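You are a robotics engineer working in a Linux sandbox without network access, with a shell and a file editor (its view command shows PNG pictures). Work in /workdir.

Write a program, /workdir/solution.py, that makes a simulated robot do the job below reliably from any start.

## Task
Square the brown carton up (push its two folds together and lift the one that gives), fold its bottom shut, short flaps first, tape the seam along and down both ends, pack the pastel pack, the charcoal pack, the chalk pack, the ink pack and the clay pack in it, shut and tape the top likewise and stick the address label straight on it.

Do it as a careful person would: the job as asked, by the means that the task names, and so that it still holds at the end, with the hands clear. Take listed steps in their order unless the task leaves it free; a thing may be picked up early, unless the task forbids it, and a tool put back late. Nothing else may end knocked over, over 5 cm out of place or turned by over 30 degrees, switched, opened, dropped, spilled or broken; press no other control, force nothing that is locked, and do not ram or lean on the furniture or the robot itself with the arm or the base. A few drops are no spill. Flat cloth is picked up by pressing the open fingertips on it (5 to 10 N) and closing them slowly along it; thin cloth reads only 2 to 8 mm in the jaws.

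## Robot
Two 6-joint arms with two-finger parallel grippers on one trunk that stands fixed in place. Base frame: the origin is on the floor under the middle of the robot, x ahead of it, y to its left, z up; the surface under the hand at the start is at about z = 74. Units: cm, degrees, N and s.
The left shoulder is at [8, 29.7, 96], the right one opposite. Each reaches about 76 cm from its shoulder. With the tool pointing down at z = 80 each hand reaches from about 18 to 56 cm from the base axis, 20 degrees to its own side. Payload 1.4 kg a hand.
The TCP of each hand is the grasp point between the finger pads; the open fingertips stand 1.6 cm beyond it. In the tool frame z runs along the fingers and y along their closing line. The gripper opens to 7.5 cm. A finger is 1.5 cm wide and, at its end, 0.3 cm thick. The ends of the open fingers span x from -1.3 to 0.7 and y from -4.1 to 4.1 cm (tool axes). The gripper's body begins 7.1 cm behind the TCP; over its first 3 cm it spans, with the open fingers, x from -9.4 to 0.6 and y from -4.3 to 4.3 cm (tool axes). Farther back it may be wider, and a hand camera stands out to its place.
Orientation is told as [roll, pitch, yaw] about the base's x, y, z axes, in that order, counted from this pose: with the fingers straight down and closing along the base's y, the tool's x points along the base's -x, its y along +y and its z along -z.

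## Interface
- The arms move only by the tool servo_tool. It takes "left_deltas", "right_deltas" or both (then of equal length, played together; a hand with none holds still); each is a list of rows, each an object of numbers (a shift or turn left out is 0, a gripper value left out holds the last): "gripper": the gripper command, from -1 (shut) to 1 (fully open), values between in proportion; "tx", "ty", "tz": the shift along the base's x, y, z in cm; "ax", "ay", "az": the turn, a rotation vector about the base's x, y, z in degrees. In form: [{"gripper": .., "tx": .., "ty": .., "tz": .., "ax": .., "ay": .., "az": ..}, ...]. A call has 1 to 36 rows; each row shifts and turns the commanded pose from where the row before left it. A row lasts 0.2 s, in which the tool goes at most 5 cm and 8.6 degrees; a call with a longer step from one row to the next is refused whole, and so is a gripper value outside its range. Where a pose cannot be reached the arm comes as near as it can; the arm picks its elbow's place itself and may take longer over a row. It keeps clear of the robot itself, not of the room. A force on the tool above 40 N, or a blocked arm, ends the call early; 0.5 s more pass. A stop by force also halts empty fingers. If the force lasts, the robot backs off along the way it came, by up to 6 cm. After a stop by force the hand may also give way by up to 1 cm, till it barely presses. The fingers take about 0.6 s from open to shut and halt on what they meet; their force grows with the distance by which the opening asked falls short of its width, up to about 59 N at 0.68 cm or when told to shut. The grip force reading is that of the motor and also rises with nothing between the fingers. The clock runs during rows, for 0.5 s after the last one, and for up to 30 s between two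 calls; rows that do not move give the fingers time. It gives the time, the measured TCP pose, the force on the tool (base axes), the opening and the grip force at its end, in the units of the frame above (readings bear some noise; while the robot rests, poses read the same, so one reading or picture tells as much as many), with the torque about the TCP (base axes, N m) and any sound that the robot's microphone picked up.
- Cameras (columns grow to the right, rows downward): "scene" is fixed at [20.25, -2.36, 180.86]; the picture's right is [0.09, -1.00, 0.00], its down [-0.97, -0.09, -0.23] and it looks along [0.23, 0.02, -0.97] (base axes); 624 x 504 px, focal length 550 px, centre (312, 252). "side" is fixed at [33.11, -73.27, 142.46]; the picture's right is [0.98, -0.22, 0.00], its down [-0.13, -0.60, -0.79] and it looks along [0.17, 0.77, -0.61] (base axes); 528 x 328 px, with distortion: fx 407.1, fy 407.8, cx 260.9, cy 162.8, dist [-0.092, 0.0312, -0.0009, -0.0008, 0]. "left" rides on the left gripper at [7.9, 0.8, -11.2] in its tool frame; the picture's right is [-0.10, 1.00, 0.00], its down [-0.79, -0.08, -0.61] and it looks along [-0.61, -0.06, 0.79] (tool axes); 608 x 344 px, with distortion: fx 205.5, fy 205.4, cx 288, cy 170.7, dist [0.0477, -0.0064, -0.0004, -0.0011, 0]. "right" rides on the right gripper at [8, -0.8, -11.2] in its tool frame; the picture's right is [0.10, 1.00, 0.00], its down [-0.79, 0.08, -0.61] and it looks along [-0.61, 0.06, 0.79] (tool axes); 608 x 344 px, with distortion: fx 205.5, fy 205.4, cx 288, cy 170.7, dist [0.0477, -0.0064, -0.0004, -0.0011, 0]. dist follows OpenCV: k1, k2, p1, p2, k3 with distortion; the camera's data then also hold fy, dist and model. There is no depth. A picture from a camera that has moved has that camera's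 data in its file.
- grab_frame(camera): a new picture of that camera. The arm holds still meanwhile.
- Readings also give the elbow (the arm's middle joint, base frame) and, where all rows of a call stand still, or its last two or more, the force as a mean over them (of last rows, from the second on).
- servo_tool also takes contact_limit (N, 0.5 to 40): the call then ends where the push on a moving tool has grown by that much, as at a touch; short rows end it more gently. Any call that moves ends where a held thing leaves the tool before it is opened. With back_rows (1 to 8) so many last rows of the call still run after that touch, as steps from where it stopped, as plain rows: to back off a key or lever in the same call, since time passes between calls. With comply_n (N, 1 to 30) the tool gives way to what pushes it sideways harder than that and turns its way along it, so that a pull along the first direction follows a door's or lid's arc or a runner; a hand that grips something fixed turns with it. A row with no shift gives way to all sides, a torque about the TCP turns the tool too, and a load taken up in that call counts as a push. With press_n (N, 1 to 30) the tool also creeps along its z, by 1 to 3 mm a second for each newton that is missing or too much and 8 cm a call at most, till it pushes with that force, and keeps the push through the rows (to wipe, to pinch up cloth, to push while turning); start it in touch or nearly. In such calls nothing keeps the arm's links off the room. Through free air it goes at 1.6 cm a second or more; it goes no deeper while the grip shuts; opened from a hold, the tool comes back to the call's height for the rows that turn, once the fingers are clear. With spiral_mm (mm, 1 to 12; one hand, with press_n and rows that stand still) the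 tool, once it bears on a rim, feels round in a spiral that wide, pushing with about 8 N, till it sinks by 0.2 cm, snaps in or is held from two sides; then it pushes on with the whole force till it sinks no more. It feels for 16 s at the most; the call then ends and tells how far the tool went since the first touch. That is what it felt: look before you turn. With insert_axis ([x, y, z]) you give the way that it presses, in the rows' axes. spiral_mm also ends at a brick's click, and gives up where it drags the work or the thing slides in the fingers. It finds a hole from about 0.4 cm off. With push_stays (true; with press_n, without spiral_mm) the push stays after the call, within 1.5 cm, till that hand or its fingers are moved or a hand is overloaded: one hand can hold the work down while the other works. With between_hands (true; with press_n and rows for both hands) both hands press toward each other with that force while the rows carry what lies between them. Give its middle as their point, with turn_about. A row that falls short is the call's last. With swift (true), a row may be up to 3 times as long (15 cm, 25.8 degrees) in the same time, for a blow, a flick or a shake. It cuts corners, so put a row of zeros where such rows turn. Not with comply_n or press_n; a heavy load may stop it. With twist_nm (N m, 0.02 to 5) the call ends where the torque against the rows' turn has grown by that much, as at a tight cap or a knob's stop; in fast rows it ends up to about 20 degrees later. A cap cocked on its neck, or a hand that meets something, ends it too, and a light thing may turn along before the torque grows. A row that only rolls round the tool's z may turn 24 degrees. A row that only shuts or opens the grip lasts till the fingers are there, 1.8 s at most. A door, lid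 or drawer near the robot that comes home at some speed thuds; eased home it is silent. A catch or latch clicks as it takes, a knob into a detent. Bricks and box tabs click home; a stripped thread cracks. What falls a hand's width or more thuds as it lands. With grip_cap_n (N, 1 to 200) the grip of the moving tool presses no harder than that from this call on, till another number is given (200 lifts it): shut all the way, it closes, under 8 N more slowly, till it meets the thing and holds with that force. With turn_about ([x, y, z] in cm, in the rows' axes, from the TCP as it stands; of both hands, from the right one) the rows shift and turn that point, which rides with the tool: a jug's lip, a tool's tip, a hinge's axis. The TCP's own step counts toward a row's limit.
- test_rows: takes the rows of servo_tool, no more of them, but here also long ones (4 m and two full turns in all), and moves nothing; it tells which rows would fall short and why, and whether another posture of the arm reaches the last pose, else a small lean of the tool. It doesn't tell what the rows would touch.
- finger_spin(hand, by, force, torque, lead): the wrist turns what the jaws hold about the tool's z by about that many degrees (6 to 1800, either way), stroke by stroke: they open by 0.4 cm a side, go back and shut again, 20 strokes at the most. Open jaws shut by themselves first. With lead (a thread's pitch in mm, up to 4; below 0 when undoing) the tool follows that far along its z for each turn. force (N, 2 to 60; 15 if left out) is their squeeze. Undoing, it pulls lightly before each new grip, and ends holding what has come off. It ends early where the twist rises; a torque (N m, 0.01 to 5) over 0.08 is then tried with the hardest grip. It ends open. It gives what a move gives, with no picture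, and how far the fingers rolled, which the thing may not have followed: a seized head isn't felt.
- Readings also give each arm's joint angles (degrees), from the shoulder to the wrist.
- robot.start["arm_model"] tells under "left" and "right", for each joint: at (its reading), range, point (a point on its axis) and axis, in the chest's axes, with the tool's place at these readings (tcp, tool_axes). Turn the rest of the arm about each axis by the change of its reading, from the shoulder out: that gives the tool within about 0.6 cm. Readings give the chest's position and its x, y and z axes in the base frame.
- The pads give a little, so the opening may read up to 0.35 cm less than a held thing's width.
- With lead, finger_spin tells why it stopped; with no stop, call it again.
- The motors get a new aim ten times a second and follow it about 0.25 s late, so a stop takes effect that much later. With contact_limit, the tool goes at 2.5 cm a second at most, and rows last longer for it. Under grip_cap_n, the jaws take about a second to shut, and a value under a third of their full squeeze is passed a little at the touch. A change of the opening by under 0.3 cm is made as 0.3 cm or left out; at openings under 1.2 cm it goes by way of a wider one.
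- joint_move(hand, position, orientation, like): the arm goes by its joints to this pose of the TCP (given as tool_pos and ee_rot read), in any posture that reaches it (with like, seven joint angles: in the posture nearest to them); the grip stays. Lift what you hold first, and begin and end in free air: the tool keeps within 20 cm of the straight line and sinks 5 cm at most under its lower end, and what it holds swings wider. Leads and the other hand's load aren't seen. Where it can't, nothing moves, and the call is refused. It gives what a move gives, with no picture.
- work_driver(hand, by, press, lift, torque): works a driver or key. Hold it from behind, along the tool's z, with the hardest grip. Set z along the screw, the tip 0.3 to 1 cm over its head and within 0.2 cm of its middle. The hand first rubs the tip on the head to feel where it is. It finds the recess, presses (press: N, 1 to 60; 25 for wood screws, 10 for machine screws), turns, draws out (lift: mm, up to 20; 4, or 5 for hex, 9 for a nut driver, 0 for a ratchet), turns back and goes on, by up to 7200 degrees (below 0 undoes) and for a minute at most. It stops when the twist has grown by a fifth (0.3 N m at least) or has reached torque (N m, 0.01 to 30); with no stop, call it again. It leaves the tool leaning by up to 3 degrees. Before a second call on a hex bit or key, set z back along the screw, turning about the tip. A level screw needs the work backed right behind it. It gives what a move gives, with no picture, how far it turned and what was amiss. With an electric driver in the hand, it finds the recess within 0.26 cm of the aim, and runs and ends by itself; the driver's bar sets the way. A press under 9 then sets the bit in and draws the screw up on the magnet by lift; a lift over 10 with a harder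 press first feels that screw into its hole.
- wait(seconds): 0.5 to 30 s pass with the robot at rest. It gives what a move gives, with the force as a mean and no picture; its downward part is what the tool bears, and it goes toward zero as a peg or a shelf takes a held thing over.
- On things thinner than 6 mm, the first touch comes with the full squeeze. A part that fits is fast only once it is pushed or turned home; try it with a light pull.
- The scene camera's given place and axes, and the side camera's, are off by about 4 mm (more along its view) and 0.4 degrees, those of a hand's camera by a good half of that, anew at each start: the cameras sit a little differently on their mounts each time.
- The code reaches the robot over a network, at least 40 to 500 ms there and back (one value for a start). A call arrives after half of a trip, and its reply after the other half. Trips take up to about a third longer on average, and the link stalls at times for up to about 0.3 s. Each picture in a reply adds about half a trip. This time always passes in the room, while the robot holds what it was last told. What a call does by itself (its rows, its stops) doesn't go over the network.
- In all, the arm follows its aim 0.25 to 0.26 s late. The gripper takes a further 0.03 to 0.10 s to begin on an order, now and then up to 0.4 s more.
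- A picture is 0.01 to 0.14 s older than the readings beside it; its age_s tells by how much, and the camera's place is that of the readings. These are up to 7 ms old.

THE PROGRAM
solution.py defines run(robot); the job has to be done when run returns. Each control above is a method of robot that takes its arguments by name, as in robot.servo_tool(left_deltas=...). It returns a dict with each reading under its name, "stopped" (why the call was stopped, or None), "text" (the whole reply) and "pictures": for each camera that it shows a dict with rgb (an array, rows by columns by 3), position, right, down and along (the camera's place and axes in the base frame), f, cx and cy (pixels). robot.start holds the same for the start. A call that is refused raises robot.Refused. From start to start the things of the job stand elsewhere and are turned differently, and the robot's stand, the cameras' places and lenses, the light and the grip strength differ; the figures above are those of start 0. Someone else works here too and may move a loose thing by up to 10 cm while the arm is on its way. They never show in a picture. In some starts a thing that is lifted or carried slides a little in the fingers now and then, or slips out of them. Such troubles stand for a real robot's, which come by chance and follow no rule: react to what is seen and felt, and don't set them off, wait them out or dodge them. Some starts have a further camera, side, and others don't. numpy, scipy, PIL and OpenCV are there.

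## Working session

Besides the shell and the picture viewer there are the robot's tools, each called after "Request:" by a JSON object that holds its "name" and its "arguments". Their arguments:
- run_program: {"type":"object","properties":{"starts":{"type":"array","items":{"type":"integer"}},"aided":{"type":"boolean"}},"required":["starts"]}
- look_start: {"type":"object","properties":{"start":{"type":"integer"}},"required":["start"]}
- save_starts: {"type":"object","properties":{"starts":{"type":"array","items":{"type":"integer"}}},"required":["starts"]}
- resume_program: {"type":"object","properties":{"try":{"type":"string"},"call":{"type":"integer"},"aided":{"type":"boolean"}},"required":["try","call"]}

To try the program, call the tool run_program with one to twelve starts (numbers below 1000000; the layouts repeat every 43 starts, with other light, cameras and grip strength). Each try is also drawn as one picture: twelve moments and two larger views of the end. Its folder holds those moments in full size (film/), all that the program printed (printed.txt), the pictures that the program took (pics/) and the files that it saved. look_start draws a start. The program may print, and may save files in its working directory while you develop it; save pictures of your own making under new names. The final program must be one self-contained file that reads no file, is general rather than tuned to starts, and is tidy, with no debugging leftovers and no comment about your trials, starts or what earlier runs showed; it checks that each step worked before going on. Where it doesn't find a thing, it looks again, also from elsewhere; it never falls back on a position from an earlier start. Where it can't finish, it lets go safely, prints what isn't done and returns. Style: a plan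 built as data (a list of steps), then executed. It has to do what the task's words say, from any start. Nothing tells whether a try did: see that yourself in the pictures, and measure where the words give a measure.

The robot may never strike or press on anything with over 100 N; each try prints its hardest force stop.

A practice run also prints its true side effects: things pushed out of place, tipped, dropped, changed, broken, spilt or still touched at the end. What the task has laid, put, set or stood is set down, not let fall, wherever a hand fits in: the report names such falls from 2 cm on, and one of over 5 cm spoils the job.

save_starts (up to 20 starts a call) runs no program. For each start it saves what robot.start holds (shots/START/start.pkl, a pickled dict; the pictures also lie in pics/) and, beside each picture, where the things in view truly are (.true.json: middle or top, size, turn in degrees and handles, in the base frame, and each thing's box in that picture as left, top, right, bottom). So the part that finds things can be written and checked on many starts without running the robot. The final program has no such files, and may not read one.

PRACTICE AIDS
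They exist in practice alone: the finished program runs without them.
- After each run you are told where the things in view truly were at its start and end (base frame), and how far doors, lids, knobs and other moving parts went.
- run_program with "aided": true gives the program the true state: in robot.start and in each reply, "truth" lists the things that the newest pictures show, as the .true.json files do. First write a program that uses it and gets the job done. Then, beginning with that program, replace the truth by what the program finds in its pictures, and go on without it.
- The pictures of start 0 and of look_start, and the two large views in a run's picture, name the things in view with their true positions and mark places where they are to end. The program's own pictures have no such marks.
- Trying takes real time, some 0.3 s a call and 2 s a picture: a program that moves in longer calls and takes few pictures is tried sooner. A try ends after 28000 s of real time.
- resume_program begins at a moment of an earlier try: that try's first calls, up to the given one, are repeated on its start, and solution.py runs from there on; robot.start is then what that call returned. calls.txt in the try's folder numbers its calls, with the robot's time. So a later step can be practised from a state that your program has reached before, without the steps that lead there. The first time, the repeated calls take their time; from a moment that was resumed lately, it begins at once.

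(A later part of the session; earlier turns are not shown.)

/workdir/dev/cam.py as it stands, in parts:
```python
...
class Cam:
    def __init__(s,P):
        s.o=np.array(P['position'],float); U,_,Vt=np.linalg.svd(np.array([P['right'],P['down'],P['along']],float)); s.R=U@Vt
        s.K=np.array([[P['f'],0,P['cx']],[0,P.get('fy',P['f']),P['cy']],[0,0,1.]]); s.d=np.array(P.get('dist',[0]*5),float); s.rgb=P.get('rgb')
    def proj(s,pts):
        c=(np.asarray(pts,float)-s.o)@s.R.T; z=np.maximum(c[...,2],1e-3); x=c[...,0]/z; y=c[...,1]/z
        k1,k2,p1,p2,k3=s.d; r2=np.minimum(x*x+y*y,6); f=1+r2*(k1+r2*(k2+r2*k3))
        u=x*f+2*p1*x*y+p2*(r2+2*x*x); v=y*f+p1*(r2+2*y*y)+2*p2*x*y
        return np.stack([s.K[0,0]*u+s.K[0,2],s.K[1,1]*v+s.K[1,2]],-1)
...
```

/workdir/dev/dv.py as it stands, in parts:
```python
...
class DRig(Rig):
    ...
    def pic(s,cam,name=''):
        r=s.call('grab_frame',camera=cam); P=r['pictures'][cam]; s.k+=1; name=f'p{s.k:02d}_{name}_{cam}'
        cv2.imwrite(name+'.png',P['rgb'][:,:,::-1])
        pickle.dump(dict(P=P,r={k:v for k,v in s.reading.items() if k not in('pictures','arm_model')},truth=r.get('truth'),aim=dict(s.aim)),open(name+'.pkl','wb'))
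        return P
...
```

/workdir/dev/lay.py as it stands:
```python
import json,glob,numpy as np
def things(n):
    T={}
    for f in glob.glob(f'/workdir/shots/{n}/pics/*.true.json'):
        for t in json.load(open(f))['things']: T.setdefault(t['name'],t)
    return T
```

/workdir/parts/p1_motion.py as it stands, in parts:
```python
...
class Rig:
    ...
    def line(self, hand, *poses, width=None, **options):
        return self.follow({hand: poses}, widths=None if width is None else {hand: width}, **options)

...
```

Request:
{"name": "resume_program", "arguments": {"try": "077_start39", "call": 291, "aided": true}}

```text
start 39: the program ran to its end; ended at 493 s after 86 calls; force stops 0; side effects: parcel front top is still touched; picture: runs/079_start39/film.png
truly, at the start (base frame, cm): brown carton middle [33.1, 3.2, 74.2], turned -80.0 degrees; pastel pack middle [41.2, 26.0, 75.2], turned -178.0 degrees; brown carton inside top [28.7, 2.5, 81.8], turned -80.0 degrees; charcoal pack middle [30.7, 37.0, 75.1], turned 94.0 degrees; chalk pack middle [55.1, 13.8, 75.4], turned -60.0 degrees; ink pack middle [63.8, 33.4, 76.0], turned -92.0 degrees; clay pack middle [63.3, 2.5, 75.2], turned -75.0 degrees; address label middle [68.5, -21.7, 81.5], turned -100.0 degrees; brown carton front bottom flap middle [24.3, 1.8, 74.2], turned to 0.0 degrees (shut 90.0, open 0.0); brown carton left bottom flap middle [24.1, 5.3, 74.8], turned to 0.0 degrees (shut 90.0, open 0.0); brown carton back bottom flap middle [26.8, -13.0, 75.1], turned to 0.0 degrees (shut 90.0, open 0.0); brown carton left wall middle [32.5, 6.7, 74.8], turned to 2.0 degrees (shut 90.0, open 0.0); brown carton back wall middle [35.6, -11.5, 75.1], turned to 178.0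 degrees (shut 90.0, open 0.0); brown carton right bottom flap middle [27.8, -16.4, 74.4], turned to -0.0 degrees (shut 90.0, open 0.0); brown carton right wall middle [36.2, -15.0, 74.4], turned to 2.0 degrees (shut 90.0, open 0.0); brown carton front top flap middle [41.8, 4.7, 74.2], turned to 0.0 degrees (shut 90.0, open 0.0)
truly, at the end (base frame, cm): brown carton middle [46.1, 6.6, 79.2], turned -37.0 degrees; pastel pack middle [41.2, 26.0, 75.2], turned -178.0 degrees; brown carton inside top [41.4, 0.5, 74.8], turned -37.0 degrees; charcoal pack middle [30.7, 37.0, 75.1], turned 94.0 degrees; chalk pack middle [55.1, 13.8, 75.4], turned -60.0 degrees; ink pack middle [63.8, 33.4, 76.0], turned -92.0 degrees; clay pack middle [63.3, 2.5, 75.2], turned -75.0 degrees; address label middle [68.5, -21.7, 81.5], turned -100.0 degrees; brown carton front top flap middle [45.9, 6.3, 88.1], turned to 4.9 degrees (shut 90.0, open 0.0); brown carton back top flap middle [37.1, -5.3, 88.1], turned to 7.7 degrees (shut 90.0, open 0.0); brown carton left top flap middle [35.5, 5.0, 85.0], turned to 74.1 degrees (shut 90.0, open 0.0); brown carton right top flap middle [47.3, -4.1, 84.7], turned to 78.8 degrees (shut 90.0, open 0.0); brown carton back wall middle [36.8, -5.7, 79.2], turned to 90.3 degrees (shut 90.0, open 0.0); brown carton front bottom flap middle [43.7, 3.5, 74.2], turned to 90.2 degrees (shut 90.0, open 0.0); brown carton left wall middle [32.5, 7.2, 79.2], turned to 89.7 degrees (shut 90.0, open 0.0); brown carton right wall middle [50.3, -6.4, 79.2], turned to 89.7 degrees (shut 90.0, open 0.0)
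truly, parts that move: brown carton front bottom flap turns from 90 (shut) to 0 (open) degrees: 0 at the start, 0 to 90.4 on the way, 90.2 at the end; brown carton left bottom flap turns from 90 (shut) to 0 (open) degrees: 0 at the start, 0 to 93 on the way, 92.7 at the end; brown carton back bottom flap turns from 90 (shut) to 0 (open) degrees: 0 at the start, 0 to 90.3 on the way, 90.1 at the end; brown carton left wall turns from 90 (shut) to 0 (open) degrees: 2 at the start, 2 to 89.7 on the way, 89.7 at the end; brown carton back wall turns from 90 (shut) to 0 (open) degrees: 178 at the start, 90.3 to 178 on the way, 90.3 at the end; brown carton right bottom flap turns from 90 (shut) to 0 (open) degrees: -0 at the start, -0 to 90.6 on the way, 89.9 at the end; brown carton right wall turns from 90 (shut) to 0 (open) degrees: 2 at the start, 2 to 89.7 on the way, 89.7 at the end; brown carton front top flap turns from 90 (shut) to 0 (open) degrees: 0 at the start, -0.2 to 16.1 on the way, 4.9 at the end
5 goal 18 c [41.4  0.2 79.2] yaw 91.0 axis [[0.0, 0.0, -1.0]] shear 89.4 bb90 bt12 fb90 ft9 lt75 rt80 F [11. -1.  3.] [-12.  -0.   1.]
    left th 12 r 5.4 F 12.2    right th 12 r 5.9 F 12.1 goal 19 c [41.4  0.2 79.2] yaw 91.0 axis [[0.0, 0.0, -1.0]] shear 89.4 bb90 bt13 fb90 ft9 lt75 rt80 F [14. -1.  3.] [-14.  -0.   2.]
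    left th 15 r 5.4 F 13.0    right th 11 r 5.8 F 13.0 goal 20 c [41.3  0.2 79.2] yaw 92.0 axis [[0.0, 0.0, -1.0]] shear 89.4 bb90 bt13 fb90 ft9 lt75 rt80 F [16.  0.  3.] [-15.   0.   4.]
    left th 18 r 5.5 F 13.0    right th 10 r 5.8 F 13.0 goal 21 c [41.2  0.3 79.2] yaw 93.0 axis [[0.0, 0.0, -1.0]] shear 89.4 bb90 bt13 fb90 ft10 lt75 rt80 F [18. -1.  1.] [-16.  -1.   5.]
    left th 20 r 5.5 F 13.0    right th 10 r 5.8 F 13.0 goal 22 c [41.   0.4 79.2] yaw 94.0 axis [[0.0, 0.0, -1.0]] shear 89.5 bb90 bt13 fb90 ft10 lb93 lt76 rt80 F [17. -0.  1.] [-18.  -1.   6.]
    left th 22 r 5.6 F 13.0    right th 9 r 5.8 F 13.0 goal 23 c [41.   0.5 79.2] yaw 94.0 axis [[0.0, 0.0, -1.0]] shear 89.5 bb90 bt13 fb90 ft10 lb93 lt76 rt80 F [18. -1.  2.] [-17.  -1.   6.]
    left th 24 r 5.6 F 13.0    right th 9 r 5.8 F 13.0 goal 24 c [41.   0.5 79.2] yaw 95.0 axis [[0.0, 0.0, -1.0]] shear 89.5 bb90 bt14 fb90 ft10 lb93 lt76 rt80 F [18. -1.  2.] [-17.  -0.   6.]
    left th 24 r 5.6 F 13.0    right th 9 r 5.8 F 13.0 goal 24 c [41.   0.5 79.2] yaw 95.0 axis [[0.0, 0.0, -1.0]] shear 89.5 bb90 bt14 fb90 ft11 lb93 lt76 rt80 F [15. -1.  3.] [-16.   0.   6.]
    left th 25 r 5.6 F 13.0    right th 9 r 5.8 F 13.0 goal 25 c [41.   0.6 79.2] yaw 95.0 axis [[0.0, 0.0, -1.0]] shear 89.5 bb90 bt14 fb90 ft11 lb93 lt77 rt80 F [16. -1.  2.] [-18.  -1.   6.]
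    left th 26 r 5.6 F 13.0    right th 9 r 5.8 F 13.0 goal 25 c [41.   0.6 79.2] yaw 95.0 axis [[0.0, 0.0, -1.0]] shear 89.5 bb90 bt14 fb90 ft11 lb93 lt77 rt80 F [15. -1.  4.] [-17.   0.   4.]
    left th 27 r 5.7 F 13.0    right th 10 r 5.8 F 13.0 goal 26 c [41.   0.5 79.2] yaw 96.0 axis [[0.0, 0.0, -1.0]] shear 89.6 bb90 bt15 fb90 ft12 lb93 lt77 rt80 F [17. -1.  4.] [-19.  -1.   5.]
held c [41.8  1.  79.2] yaw 101.0 axis [[0.0, 0.0, -1.0]] shear 89.6 bb90 bt19 ft16 lt80 rt82 F [ 8. -2. 12.] [-9.  5. 16.]
[373]  l t488.7 p[48.4  4.3 89.6] e[ 7.8 -3.6  7.5] r[-10. -23.  -2.] m49 F[ 7.5 -2.  12.5] w0.0
[373]  r t488.7 p[35.4 -2.9 86.8] e[-2.1  4.2  4.8] r[10.  1.  6.] m56 F[-9.   5.  16.2] w0.0
free c [41.4  0.4 79.2] yaw 143.0 axis [[0.0, 0.0, -1.0]] shear 89.7 bt8 fb90 ft5 lt74 rt79 F [-0. -0. -2.] [-0.  0. -2.]
```

```bash
cd /workdir && cut -c1-200 runs/079_start39/printed.txt | sed 's/axis \[\[[^]]*\]\]//' | head -40
```

```text
held c [42.1  0.7 79.2] yaw 85.0  shear 87.5 bb90 fb90 lb93 lt3 F [0. 0. 3.] [2. 1. 1.]
goal 30 th 33 r 6.3 F 8.0 dr 0.0 c [42.1  0.7 79.2] yaw 85.0  shear 87.5 lb93 lt3 rt24 F [-2.  2.  3.] [-3. -5.  3.]
goal 41 th 50 r 6.3 F 8.0 dr -0.3 c [42.1  0.7 79.2] yaw 85.0  shear 87.5 lb93 lt3 rt41 F [-2.  4.  4.] [ 0. -2.  3.]
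goal 58 th 69 r 6.0 F 7.9 dr -0.6 c [42.1  0.7 79.2] yaw 85.0  shear 87.5 lt3 rb90 rt61 F [-3.  3.  4.] [2. 2. 4.]
goal 77 th 85 r 5.2 F 7.5 dr -0.7 c [42.1  0.7 79.2] yaw 85.0  shear 87.5 lt3 rb90 rt76 F [-2.  1.  4.] [2. 2. 4.]
goal 93 th 96 r 5.2 F 7.6 dr -0.4 c [42.1  0.7 79.2] yaw 85.0  shear 87.5 lt3 rb90 rt89 F [-2. -1.  5.] [1. 2. 4.]
goal 104 th 117 r 5.0 F 8.1 dr -0.0 c [42.1  0.7 79.2] yaw 85.0  shear 87.5 lt3 rb90 rt112 F [-4. -1.  4.] [-0.  1.  5.]
goal 118 th 138 r 5.5 F 7.5 dr 0.5 c [42.1  0.7 79.2] yaw 85.0  shear 87.5 bb90 lt3 rb90 rt136 F [-3. -2.  3.] [-2.  2.  2.]
held c [42.1  0.7 79.2] yaw 85.0  shear 87.5 bb90 lt3 rb90 rt139 F [-4. -1.  3.] [-2.  2.  2.]
free c [42.1  0.7 79.2] yaw 85.0  shear 87.5 lb93 lt3 rt79 F [-3.  0.  2.] [-2. -1. -1.]
held c [42.2  0.7 79.2] yaw 84.0  shear 87.5 bt-2 lb93 lt3 rt79 F [ 1. -1.  2.] [-1. -2.  6.]
changed c [42.4  0.6 79.2] yaw 83.0  shear 87.5 bt-2 rb90 rt79 F [ 1.  1. -1.] [ 1. -2.  3.]
goal 30 th 34 r 7.2 F 8.0 dr 0.0 c [42.4  0.5 79.2] yaw 83.0  shear 87.5 bt-2 lb93 lt26 rb90 rt79 F [-2.  4.  3.] [-0. -4.  3.]
goal 42 th 45 r 4.8 F 8.0 dr -0.8 c [42.4  0.4 79.2] yaw 82.0  shear 87.5 bt-2 lb93 lt32 rt79 F [1. 4. 3.] [-1. -4.  4.]
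goal 53 th 59 r 4.5 F 8.6 dr -0.2 c [42.4  0.4 79.2] yaw 82.0  shear 87.5 bt-2 lb93 lt52 rt79 F [1. 2. 5.] [-1. -5.  4.]
goal 67 th 77 r 4.2 F 8.8 dr 0.5 c [42.4  0.4 79.2] yaw 82.0  shear 87.5 bt-2 lb93 lt78 rt79 F [3. 4. 7.] [-1. -4.  3.]
goal 85 th 98 r 5.0 F 8.6 dr 1.5 c [42.4  0.4 79.2] yaw 82.0  shear 87.5 bb90 bt-2 lb93 lt103 rt79 F [-1.  0.  6.] [-1. -1.  4.]
goal 106 th 121 r 6.3 F 8.0 dr 1.5 c [42.4  0.4 79.2] yaw 82.0  shear 87.5 bb90 bt-2 fb90 lb93 lt129 rt79 F [-0. -2.  3.] [-0.  1.  4.]
held c [42.4  0.4 79.2] yaw 82.0  shear 87.5 bb90 bt-2 fb90 lb93 lt130 rt79 F [-0. -2.  3.] [ 1. -1.  5.]
free c [42.4  0.4 79.2] yaw 82.0  shear 87.5 bb90 bt-2 lt74 rb90 rt79 F [-1.  2. -1.] [ 0. -1.  5.]
shorts c [42.4  0.4 79.2] yaw 82.0  shear 87.5 lb93 lt74 rt79 F [-1.  2. -2.] [-1.  1. -0.]
CHECKPOINT tshort call 343 t 457.9
    left th 9 r 5.4 F 9.0    right th 11 r 5.9 F 9.0 goal 20 c [41.4  0.2 79.2] yaw 91.0  shear 89.4 bb90 bt12 fb90 ft8 lt74 rt79 F [11. -1.  3.] [-11.  -1.   1.]
    left th 10 r 5.4 F 10.6    right th 11 r 5.9 F 10.5 goal 18 c [41.4  0.2 79.2] yaw 91.0  shear 89.4 bb90 bt12 fb90 ft9 lt75 rt80 F [11. -1.  3.] [-12.  -0.   1.]
    left th 12 r 5.4 F 12.2    right th 12 r 5.9 F 12.1 goal 19 c [41.4  0.2 79.2] yaw 91.0  shear 89.4 bb90 bt13 fb90 ft9 lt75 rt80 F [14. -1.  3.] [-14.  -0.   2.]
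    left th 15 r 5.4 F 13.0    right th 11 r 5.8 F 13.0 goal 20 c [41.3  0.2 79.2] yaw 92.0  shear 89.4 bb90 bt13 fb90 ft9 lt75 rt80 F [16.  0.  3.] [-15.   0.   4.]
    left th 18 r 5.5 F 13.0    right th 10 r 5.8 F 13.0 goal 21 c [41.2  0.3 79.2] yaw 93.0  shear 89.4 bb90 bt13 fb90 ft10 lt75 rt80 F [18. -1.  1.] [-16.  -1.   5.]
    left th 20 r 5.5 F 13.0    right th 10 r 5.8 F 13.0 goal 22 c [41.   0.4 79.2] yaw 94.0  shear 89.5 bb90 bt13 fb90 ft10 lb93 lt76 rt80 F [17. -0.  1.] [-18.  -1.   6.]
    left th 22 r 5.6 F 13.0    right th 9 r 5.8 F 13.0 goal 23 c [41.   0.5 79.2] yaw 94.0  shear 89.5 bb90 bt13 fb90 ft10 lb93 lt76 rt80 F [18. -1.  2.] [-17.  -1.   6.]
    left th 24 r 5.6 F 13.0    right th 9 r 5.8 F 13.0 goal 24 c [41.   0.5 79.2] yaw 95.0  shear 89.5 bb90 bt14 fb90 ft10 lb93 lt76 rt80 F [18. -1.  2.] [-17.  -0.   6.]
    left th 24 r 5.6 F 13.0    right th 9 r 5.8 F 13.0 goal 24 c [41.   0.5 79.2] yaw 95.0  shear 89.5 bb90 bt14 fb90 ft11 lb93 lt76 rt80 F [15. -1.  3.] [-16.   0.   6.]
    left th 25 r 5.6 F 13.0    right th 9 r 5.8 F 13.0 goal 25 c [41.   0.6 79.2] yaw 95.0  shear 89.5 bb90 bt14 fb90 ft11 lb93 lt77 rt80 F [16. -1.  2.] [-18.  -1.   6.]
    left th 26 r 5.6 F 13.0    right th 9 r 5.8 F 13.0 goal 25 c [41.   0.6 79.2] yaw 95.0  shear 89.5 bb90 bt14 fb90 ft11 lb93 lt77 rt80 F [15. -1.  4.] [-17.   0.   4.]
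    left th 27 r 5.7 F 13.0    right th 10 r 5.8 F 13.0 goal 26 c [41.   0.5 79.2] yaw 96.0  shear 89.6 bb90 bt15 fb90 ft12 lb93 lt77 rt80 F [17. -1.  4.] [-19.  -1.   5.]
held c [41.8  1.  79.2] yaw 101.0  shear 89.6 bb90 bt19 ft16 lt80 rt82 F [ 8. -2. 12.] [-9.  5. 16.]
[373]  l t488.7 p[48.4  4.3 89.6] e[ 7.8 -3.6  7.5] r[-10. -23.  -2.] m49 F[ 7.5 -2.  12.5] w0.0
[373]  r t488.7 p[35.4 -2.9 86.8] e[-2.1  4.2  4.8] r[10.  1.  6.] m56 F[-9.   5.  16.2] w0.0
free c [41.4  0.4 79.2] yaw 143.0  shear 89.7 bt8 fb90 ft5 lt74 rt79 F [-0. -0. -2.] [-0.  0. -2.]
```

```bash
cd /workdir
cat dev/stage_a.py dev/stage_a2.py dev/stage_b3.py; cat runs/037_start39/solution.py runs/028_start39/solution.py; grep -n "def " dev/rig.py; grep -n "def ORI\|def Rz\|def rot" -A3 dev/kin.py | head -30
```

```text
from rig import *
def square(g,c,yaw,W=3.5,l0=15,hh=0.3,al=20,dx=0):
    ang=lambda: g.truth['brown carton left wall']['now']
    Rc=rot(Z,yaw+90); u=Rc@-Y; c=V(c[0],c[1],74)+Rc@X*dx
    OL=V(-0.3,W/2,1.6); OR=V(-0.3,0,1.6); OFF={'left':OL,'right':OR}
    def tip(h): p,R=g.pose(h); return p+R@OFF[h]
    RL=lambda a,p=0: Rc@rot(X,-a)@rot(Y,-p)@R0; RR=lambda a: Rc@rot(X,a)@R0
    def L(p,R,F=(0,0,0),o=OL): return g.push('left',p-R@o,R,V(*F),at=p)
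    def Rt(p,R,F=(0,0,0)): return g.push('right',p-R@OR,R,V(*F),at=p)
    def state(tag):
        g.call('grab_frame',camera='scene'); T=g.truth
        print(tag,'ang',ang(),'lw',T['brown carton left wall']['centre'],T['brown carton']['yaw'],'tipL',tip('left'),'tipR',tip('right'),'gap %.1f'%np.linalg.norm(tip('left')-tip('right')),'F',g.r['left_force'],g.r['stopped'] or '')
    a=c-u*12; b=c+u*27.3
    g.go2(L(a+Z*7,RL(l0)),Rt(b+Z*7,RR(0)),gl=W/3.75-1,gr=-1,hold=2)
    ea,eb=a+Z*7-tip('left'),b+Z*7-tip('right'); ea[2]=eb[2]=0
    g.go2(L(a+ea-Z*1.2,RL(l0)),Rt(b+eb-Z*1.2,RR(0)),v=1.2,hold=2)
    za,zb=tip('left')[2],tip('right')[2]
    def both(pl,pr,la,F,dr=1,**k):
        d=pr-pl; d/=np.linalg.norm(d)
        g.go2(L(pl,RL(la),d*F),Rt(pr,RR(0),-d*F-Z*dr),v=1,w=3,hold=1,**k)
    g.by('left',Z*1.0)
    for k in range(8):
        e=za+hh-tip('left')[2]
        if e<0.07: break
        g.by('left',Z*min(e,0.35),hold=1)
    a=tip('left'); b=a+u*37.4; b[2]=zb+0.1; print('steps',k,'h %.2f'%(a[2]-za),end=' ')
    g.go('right',*Rt(b,RR(0),-u*3-Z*1),v=1,hold=1)
    both(a,b,l0,7)
    a,b=tip('left'),tip('right'); g0=np.linalg.norm(a-b); print('table %.2f %.2f  tips %.2f %.2f gap %.1f'%(za,zb,a[2],b[2],g0),end=' ')
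    t=np.radians(al); p=a+u*37*(1-np.cos(t))+Z*37*np.sin(t)
    both(p,b,l0+al+10,8); s=''
    for F in (8,10,12,14,16,18,20,22,24):
        both(p,b,l0+al+10,F); s+=' %d:%.0f/%.1f'%(F,ang(),np.linalg.norm(tip('left')-tip('right'))-g0)
        if ang()>8 or g.r['stopped']: break
    print(s,g.r['stopped'] or '')
    if ang()<8:
        both(p,b,l0+al+10,7); both(a+Z*.3,b,l0,5); both(a-u+Z*.5,b+u,l0,0)
        g.go2(L(a-u+Z*7,RL(l0)),Rt(b+u+Z*7,RR(0)))
        return False
    g.save('gave'); state('gave')
    b0=b.copy(); b0[2]=zb+0.8
    pitch=np.clip((c[0]-34)*2,0,30)
    def left(th,b,fr,ft=None,dr=0):
        t=np.radians(th); B=b-u*15.3; r=-np.cos(t)*u+np.sin(t)*Z; P=B+(22.2+dr)*r+Z*.2
        d=b-P; D=np.linalg.norm(d); F=(min(12,50*D/330/np.sin(t))*d/D if ft is None else ft*(np.sin(t)*u+np.cos(t)*Z))-fr*r
        k=min(1,(th-35)/45)
        R=RL(min(60,90-th/2),pitch*k)
        return L(P,R,F,OL*(1-k)+k*V(-0.3,0,1.6-W/2/np.tan(t/2))),F
    for th,sh,lr in ((50,3,4),(65,8,15),(82,12,28)):
        b=b0-u*sh
        P,F=left(th,b,2)
        g.go2(P,Rt(b,RR(lr),-u*(F@u)),v=1.5,w=3); state(th)
    b=tip('right'); b[2]=zb+0.2
    g.go2(left(86,b,5,1.5)[0],Rt(b,RR(30),-u*1.5)); state('press')
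    g.go('right',g.cmd['right'][0]+u*6+Z*5,v=2); g.by('right',u*14+Z*9); state('away')
    for th in (100,120,137):
        g.go('left',*left(th,b,4,1.5)[0],v=2,w=4); state(th)
    for th,fr,dr in ((120,2,0),(100,1,0),(97,0,4)):
        g.go('left',*left(th,b,fr,0,dr)[0],v=2,w=4)
    g.by('left',-u*5,v=1.5,hold=2); state('free')
    g.save('sq')
    return True
from rig import *
def bend(g,c,yaw,zb,W=3.5):
    ang=lambda: g.truth['brown carton left wall']['now']
    Rc=rot(Z,yaw+90); u=Rc@-Y
    OL=V(-0.3,W/2,1.6); OR=V(-0.3,0,1.6); OFF={'left':OL,'right':OR}
    def tip(h,o=None): p,R=g.pose(h); return p+R@(OFF[h] if o is None else o)
    RL=lambda a,p=0: Rc@rot(X,-a)@rot(Y,-p)@R0; RR=lambda a,p=0: Rc@rot(X,a)@rot(Y,-p)@R0
    def L(p,R,F=(0,0,0),o=OL): return g.push('left',p-R@o,R,V(*F),at=p)
    def Rt(p,R,F=(0,0,0),o=OR): return g.push('right',p-R@o,R,V(*F),at=p)
    def state(tag):
        if tag in (50,65,80,'press','cage',105,122): return
        g.call('grab_frame',camera='scene'); T=g.truth
        print(tag,'ang',ang(),'lw',T['brown carton left wall']['centre'],T['brown carton']['yaw'],'tipL',tip('left'),'tipR',tip('right'),'F',g.r['left_force'],g.r['right_force'],g.r['stopped'] or '')
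    b0=tip('right'); b0[2]=zb+0.9
    pitch=np.clip((c[0]-34)*2,0,25)
    seat=lambda a: V(-0.3,0,1.6-W/2/np.tan(np.radians(a)/2))
    rad=lambda th: -np.cos(np.radians(th))*u+np.sin(np.radians(th))*Z
    def left(th,b,fr,ft=None,dr=0):
        t=np.radians(th); B=b-u*15.3; r=rad(th); P=B+(22.2+dr)*r+Z*.2
        d=b-P; D=np.linalg.norm(d); F=(min(12,50*D/330/np.sin(t))*d/D if ft is None else ft*rad(th+90))-fr*r
        k=min(1,(th-35)/45)
        R=RL(min(60,90-th/2),pitch*k)
        return L(P,R,F,OL*(1-k)+k*seat(th)),F
    for th,sh,lr in ((50,3,4),(65,8,15),(80,13,28)):
        b=b0-u*sh
        P,F=left(th,b,1)
        g.go2(P,Rt(b,RR(lr),-u*(F@u+1.5)),v=1.5,w=3); state(th)
    b=tip('right'); b[2]=zb+0.2
    g.go2(left(86,b,3,1.5)[0],Rt(b,RR(30),-u*1.5)); state('press')
    dr=np.linalg.norm(tip('left',seat(88))-Z*.2-(b-u*15.3))-22.2; print('dr %.2f'%dr)
    g.go('right',g.cmd['right'][0]+u*6+Z*5,v=2)
    def right(th,back=0):
        R=RR(45+(th-90)*0.3,pitch); T=b+22.2*rad(th)+Z*(.2+dr*.5)
        return Rt(T-R[:,2]*back,R,o=seat(180-th*0.8-18)+V(0,0,0.5))
    g.go('right',*right(88,7),g=W/3.75-1); g.go('right',*right(88),v=1.5); state('cage')
    for th in (105,122,138):
        g.go2(left(th,b,3,1.5,dr)[0],right(th),v=2,w=4); state(th)
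    g.wait(20); state('held')
    for th in (120,100,84):
        g.go2(left(th,b,2,0,dr)[0],right(th),v=2,w=4); state(th)
    g.go2((g.cmd['left'][0]-g.cmd['left'][1][:,2]*5,None),(g.cmd['right'][0]-g.cmd['right'][1][:,2]*5,None),v=1.5,hold=2); state('free')
    g.save('sq')
from rig import *
def boxinfo(g,tag='',cam='scene'):
    r=g.call('grab_frame',camera=cam); T={t['name']:t for t in r['truth']}
    W={k:V(*T[n]['centre']) for k,n in (('f','brown carton'),('b','brown carton back wall'),('l','brown carton left wall'),('r','brown carton right wall')) if n in T}
    ax=[T[n]['axis'] for n in T if n.endswith('wall')]
    fl={k[13]+k.split()[3][0]:round(t['now']) for k,t in sorted(T.items()) if k.endswith('flap') and abs(t['now'])>1.5}
    c=(W['f']+W['b'])/2 if 'f' in W and 'b' in W else (W['l']+W['r'])/2 if 'l' in W and 'r' in W else None
    yaw=None
    if 'f' in W and 'b' in W: d=W['f']-W['b']; yaw=np.degrees(np.arctan2(d[1],d[0]))-90
    elif 'brown carton' in T: yaw=T['brown carton']['yaw']
    print(tag,'c',None if c is None else np.round(c,1),'yaw',None if yaw is None else round(yaw),'axis',ax[:1],'shear',g.truth['brown carton left wall']['now'],fl,g.r['stopped'] or '')
    return c,yaw
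def pinch(c,yaw,k,lead,depth=5,ang=32,off=0.5):
    Rb=rot(Z,yaw)@rot(Y,k); Rf=Rb@rot(Y,lead); R=Rf@rot(Z,-ang)@frame(X,x=Y)
    return c+Rb@V(-4.7,off,11)-Rf@X*(7.5-depth)-R[:,2]*1.6,R
def flex(k): return 2.35*(11*np.sin(np.radians(k))-4.7*np.cos(np.radians(k)))
def stand(g,c,yaw,c2,yaw2,h='left'):
    def P(depth,lead,dz=0):
        p,R=pinch(c,yaw,0,0,depth); n=rot(Z,yaw)@Y; tip=p+R[:,2]*1.6; R=rot(n,lead)@R
        return tip-R[:,2]*1.6+Z*dz,R
    g.go(h,*P(-3,22,2),g=1,hold=1); g.show(h,'pre')
    g.go(h,*P(5,14,0.5),v=1.5,hold=1); g.show(h,'in'); boxinfo(g,'in')
    g.go(h,g=-1,hold=3); g.show(h,'shut'); boxinfo(g,'shut')
    path=[]; cur=V(0,yaw,*c,14)
    for k,a,f in ((16,max(yaw,0),0),(45,28,.6),(60,52,1),(72,72,1),(88,yaw2,1)):
        t=np.radians(k); nxt=V(k,a,*(c[:2]+(c2[:2]-c[:2])*f),77+12.5*np.sin(t)+11.2*np.cos(t),max(flex(k),6))
        n=int(np.ceil(np.abs(nxt-cur)[:2].max()/4)); path=[]
        for i in range(1,n+1):
            w=cur+(nxt-cur)*i/n; path.append(pinch(w[2:5],w[1],w[0],w[5]))
        g.play({h:path}); cur=nxt; boxinfo(g,(k,a))
    g.go(h,*pinch(V(*c2[:2],86.6),yaw2,90,8),v=1,w=3,hold=1); g.show(h,'down'); boxinfo(g,'down')
    g.go(h,*pinch(V(*c2[:2],86.4),yaw2,90,0),v=1,w=3,hold=1); g.show(h,'level'); boxinfo(g,'level')
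    g.go(h,g=0,hold=3); g.go(h,*pinch(V(*c2[:2],86.4),yaw2,90,0,-3),v=2,hold=1); return boxinfo(g,'open')
import sys; sys.path.insert(0,'/workdir/dev')
from stage_c import *
def run(robot):
    g=resume(robot,'028_start39/ck_sq.pkl'); g.verbose=False
    try:
        g.go2((V(30,18,103),None),(V(38,-30,98),R_of([0,-20,0])))
        c,yaw=stand(g,V(33.15,2.25,85.3),11,V(38,-2,0),105)
        g.save('up'); print({k:t['centre'] for k,t in g.truth.items() if 'carton' in k})
        short(g,c,yaw%360,91.25)
        g.save('short')
    finally: g.done()
import sys; sys.path.insert(0,'/workdir/dev')
from rig import *
from lay import things
from stage_a2 import bend
def run(robot):
    n=start_no(); g=resume(robot,f'025_start{n}/ck_gave.pkl'); g.verbose=False
    try:
        T=things(n)['brown carton']; bend(g,T['centre'],T['yaw'],{33:74.13,39:73.97}[n])
    finally: g.done()
7:def frame(z,y=None,x=None):
15:    def __init__(s,robot):
21:    def __getstate__(s): return {k:v for k,v in s.__dict__.items() if k!='robot'}
22:    def save(s,name):
24:    def note(s,r):
26:    def call(s,name,**kw):
32:    def pose(s,h): return V(*s.r[h+'_tool_pos']),R_of(s.r[h+'_ee_rot'])
33:    def q(s,h): return V(*s.r[h+'_joint angles'])[IDX]
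34:    def rec(s,tag):
36:    def show(s,h,tag=''):
40:    def interp(s,a,b,n,about=None):
48:    def steps(s,h,a,b,v,w):
51:    def play(s,paths,grip={},hold=0,tag='',**kw):
76:    def go(s,h,p=None,R=None,g=None,v=3,w=7,hold=0,about=None,**kw):
79:    def go2(s,L,Rr,gl=None,gr=None,v=3,w=7,hold=0,**kw):
87:    def by(s,h,d,**kw): return s.go(h,s.cmd[h][0]+V(*d),**kw)
88:    def settle(s,h,p,R=None,n=2):
93:    def touch(s,h,d,lim=5):
96:    def push(s,h,p,R,F,at=None,M=(0,0,0)):
100:    def wait(s,t):
102:    def pic(s,cam,name=None):
108:    def carton(s,cam=None):
112:    def done(s): pickle.dump((s.arm,s.log),open('log.pkl','wb'))
113:def resume(robot,path):
116:def start_no(): return int(os.getcwd().split('start')[-1].split('_')[0])
117:def resume_at(robot,run,n):
6:def rot(axis, deg):
7-    a=np.asarray(axis,float); a=a/np.linalg.norm(a); t=np.radians(deg)
8-    K=np.array([[0,-a[2],a[1]],[a[2],0,-a[0]],[-a[1],a[0],0]])
9-    return np.eye(3)+np.sin(t)*K+(1-np.cos(t))*K@K
10:def rotvec(R): return Rot.from_matrix(R).as_rotvec(degrees=True)
11-IDX=[0,1,3,4,5,6]
12-class Arm:
13-    def __init__(s, m, chest=(0,0,96)):
```

```bash
cd /workdir && cat dev/cam.py | head -50; cat > dev/tops.py <<'EOF'
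import sys,pickle,cv2,numpy as np
from cam import *
ims=[]
for n in map(int,sys.argv[1:]):
    S=pickle.load(open(f'/workdir/shots/{n}/start.pkl','rb')); P=S['pictures']['scene']
    k=3; xs=np.arange(95,10,-1/k); ys=np.arange(60,-60,-1/k); G=np.stack([*np.meshgrid(xs,ys,indexing='ij'),np.full((len(xs),len(ys)),74.)],-1)
    d=G-np.array(P['position']); z=d@np.array(P['along']); u=P['cx']+P['f']*(d@np.array(P['right']))/z; v=P['cy']+P['f']*(d@np.array(P['down']))/z
    im=cv2.remap(np.ascontiguousarray(P['rgb'][:,:,::-1]),u.astype('f4'),v.astype('f4'),cv2.INTER_LINEAR)
    for x in range(20,91,10):
        for y in range(-50,51,10): cv2.circle(im,(int((60-y)*k),int((95-x)*k)),1 if (x,y)!=(40,0) else 3,(0,255,255),-1)
    cv2.putText(im,str(n),(3,14),0,0.55,(0,0,255),2); ims.append(im)
while len(ims)%4: ims.append(ims[0]*0)
cv2.imwrite('/workdir/v/a.png',np.vstack([np.hstack(ims[i:i+4]) for i in range(0,len(ims),4)]))
EOF
cd dev && python3 tops.py 16 26 10 12 20 37 8 18 27 35 21 28 3 9 25 34
```

```text
import numpy as np, cv2
class Cam:
    def __init__(s,P):
        s.o=np.array(P['position'],float); U,_,Vt=np.linalg.svd(np.array([P['right'],P['down'],P['along']],float)); s.R=U@Vt
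        s.K=np.array([[P['f'],0,P['cx']],[0,P.get('fy',P['f']),P['cy']],[0,0,1.]]); s.d=np.array(P.get('dist',[0]*5),float); s.rgb=P.get('rgb')
    def proj(s,pts):
        c=(np.asarray(pts,float)-s.o)@s.R.T; z=np.maximum(c[...,2],1e-3); x=c[...,0]/z; y=c[...,1]/z
        k1,k2,p1,p2,k3=s.d; r2=np.minimum(x*x+y*y,6); f=1+r2*(k1+r2*(k2+r2*k3))
        u=x*f+2*p1*x*y+p2*(r2+2*x*x); v=y*f+p1*(r2+2*y*y)+2*p2*x*y
        return np.stack([s.K[0,0]*u+s.K[0,2],s.K[1,1]*v+s.K[1,2]],-1)
    def ray(s,uv):
        n=cv2.undistortPointsIter(np.asarray(uv,float).reshape(-1,1,2),s.K,s.d,None,None,(3,30,1e-6)).reshape(-1,2)
        d=np.c_[n,np.ones(len(n))]@s.R; return d/np.linalg.norm(d,axis=1)[:,None]
    def onz(s,uv,z):
        d=s.ray(uv); return s.o+d*((z-s.o[2])/d[:,2])[:,None]
    def top(s,z=74,x0=10,x1=95,y0=-50,y1=50,k=4):
        xs=x1-np.arange(int((x1-x0)*k))/k; ys=y1-np.arange(int((y1-y0)*k))/k
        Xg,Yg=np.meshgrid(xs,ys,indexing='ij'); uv=s.proj(np.stack([Xg,Yg,np.full_like(Xg,z)],-1)).astype(np.float32)
        return cv2.remap(s.rgb,uv[...,0],uv[...,1],cv2.INTER_LINEAR)
```

View /workdir/v/a.png

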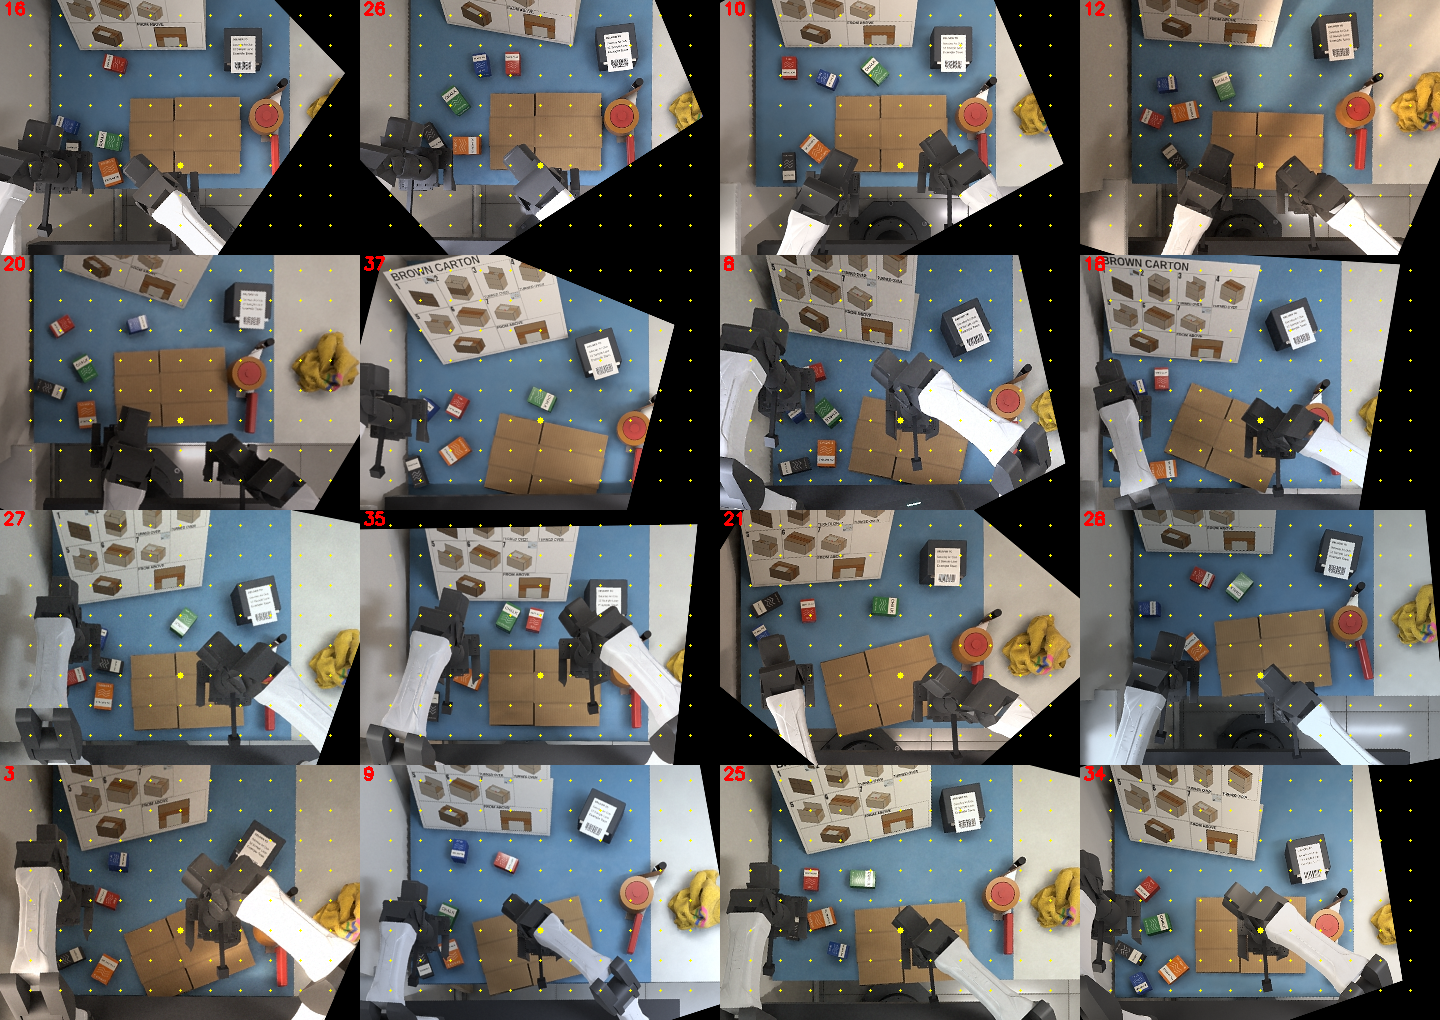

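```bash
cd /workdir && ls runs/078_start39/pics | head -6; ls runs/078_start39/pics | wc -l; cat > dev/colstat.py <<'EOF'
import pickle,cv2,numpy as np,json
from cam import Cam
from lay import things
np.set_printoptions(precision=2,suppress=True,linewidth=200)
def feats(rgb):
    f=np.log(rgb.astype('f4')+4); return np.stack([f[...,0]-f[...,1],f[...,2]-f[...,1],f.mean(-1)],-1)
cols={'mat':(255,150,80),'carton':(30,80,140),'pastel':(0,140,255),'charcoal':(0,0,0),'chalk':(0,180,0),'ink':(200,0,0),'clay':(0,0,230),'label':(200,0,200),'feeder':(120,120,120)}
ims=[]; mats=[]
for cam in ('scene','left'):
  a=np.full((600,600,3),255,'u1'); b=a.copy()
  for n in range(40):
    S=pickle.load(open(f'/workdir/shots/{n}/start.pkl','rb')); P=S['pictures'][cam]; C=Cam(P); F=feats(cv2.blur(P['rgb'],(2,2)))
    m=(F[...,1]-F[...,0]>0.25)&(F[...,2]>3.8)
    if m.sum()<2000: print(cam,n,'no mat'); continue
    mat=np.median(F[m],0); mats.append(mat); G=F-mat
    T={t['name']:t for t in json.load(open(f'/workdir/shots/{n}/pics/000_{cam}.true.json'))['things']}
    rng=np.random.default_rng(0); sets={'mat':G[m][rng.integers(0,m.sum(),150)]}
    for k,t in T.items():
        key=k.split()[0] if 'pack' in k else {'brown carton':'carton','address label':'label'}.get(k)
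        if not key: continue
        y=np.radians(t['yaw']); R=np.array([[np.cos(y),np.sin(y)],[-np.sin(y),np.cos(y)]]); s=np.array(t['size'][:2]) if key!='carton' else np.array([20,16])
        p=np.c_[np.array(t['centre'][:2])+(rng.uniform(-.3,.3,(60,2))*s)@R,np.full(60,t['foot_top_z'][1])]; uv=C.proj(p).round().astype(int); ok=(uv>=0).all(1)&(uv<P['rgb'].shape[1::-1]).all(1)
        sets[key]=G[uv[ok,1],uv[ok,0]]
    for k,v in sets.items():
        for p in v:
            cv2.circle(a,(int(200+p[0]*150),int(200-p[1]*150)),1,cols[k],-1); cv2.circle(b,(int(200+(p[0]-p[1])*100),int(200-p[2]*150)),1,cols[k],-1)
  for im,sx in ((a,150),(b,100)):
    for i in np.arange(-2,5,.5): cv2.line(im,(int(200+i*sx),0),(int(200+i*sx),600),(200,200,200) if i else (0,0,0),1); cv2.line(im,(0,int(200+i*150)),(600,int(200+i*150)),(200,200,200) if i else (0,0,0),1)
  ims.append(np.hstack([a,b])); M=np.array(mats); print(cam,M.mean(0),M.min(0),M.max(0)); mats=[]
cv2.imwrite('/workdir/v/a.png',np.vstack(ims))
EOF
cd dev && python3 colstat.py
```

```text
336_scene.json
336_scene.png
346_left.json
346_left.png
347_scene.json
347_scene.png
48
scene [-0.25  0.16  4.7 ] [-0.33  0.1   4.47] [-0.19  0.24  5.05]
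left [-0.24  0.16  4.69] [-0.36  0.11  4.35] [-0.19  0.25  5.06]
```

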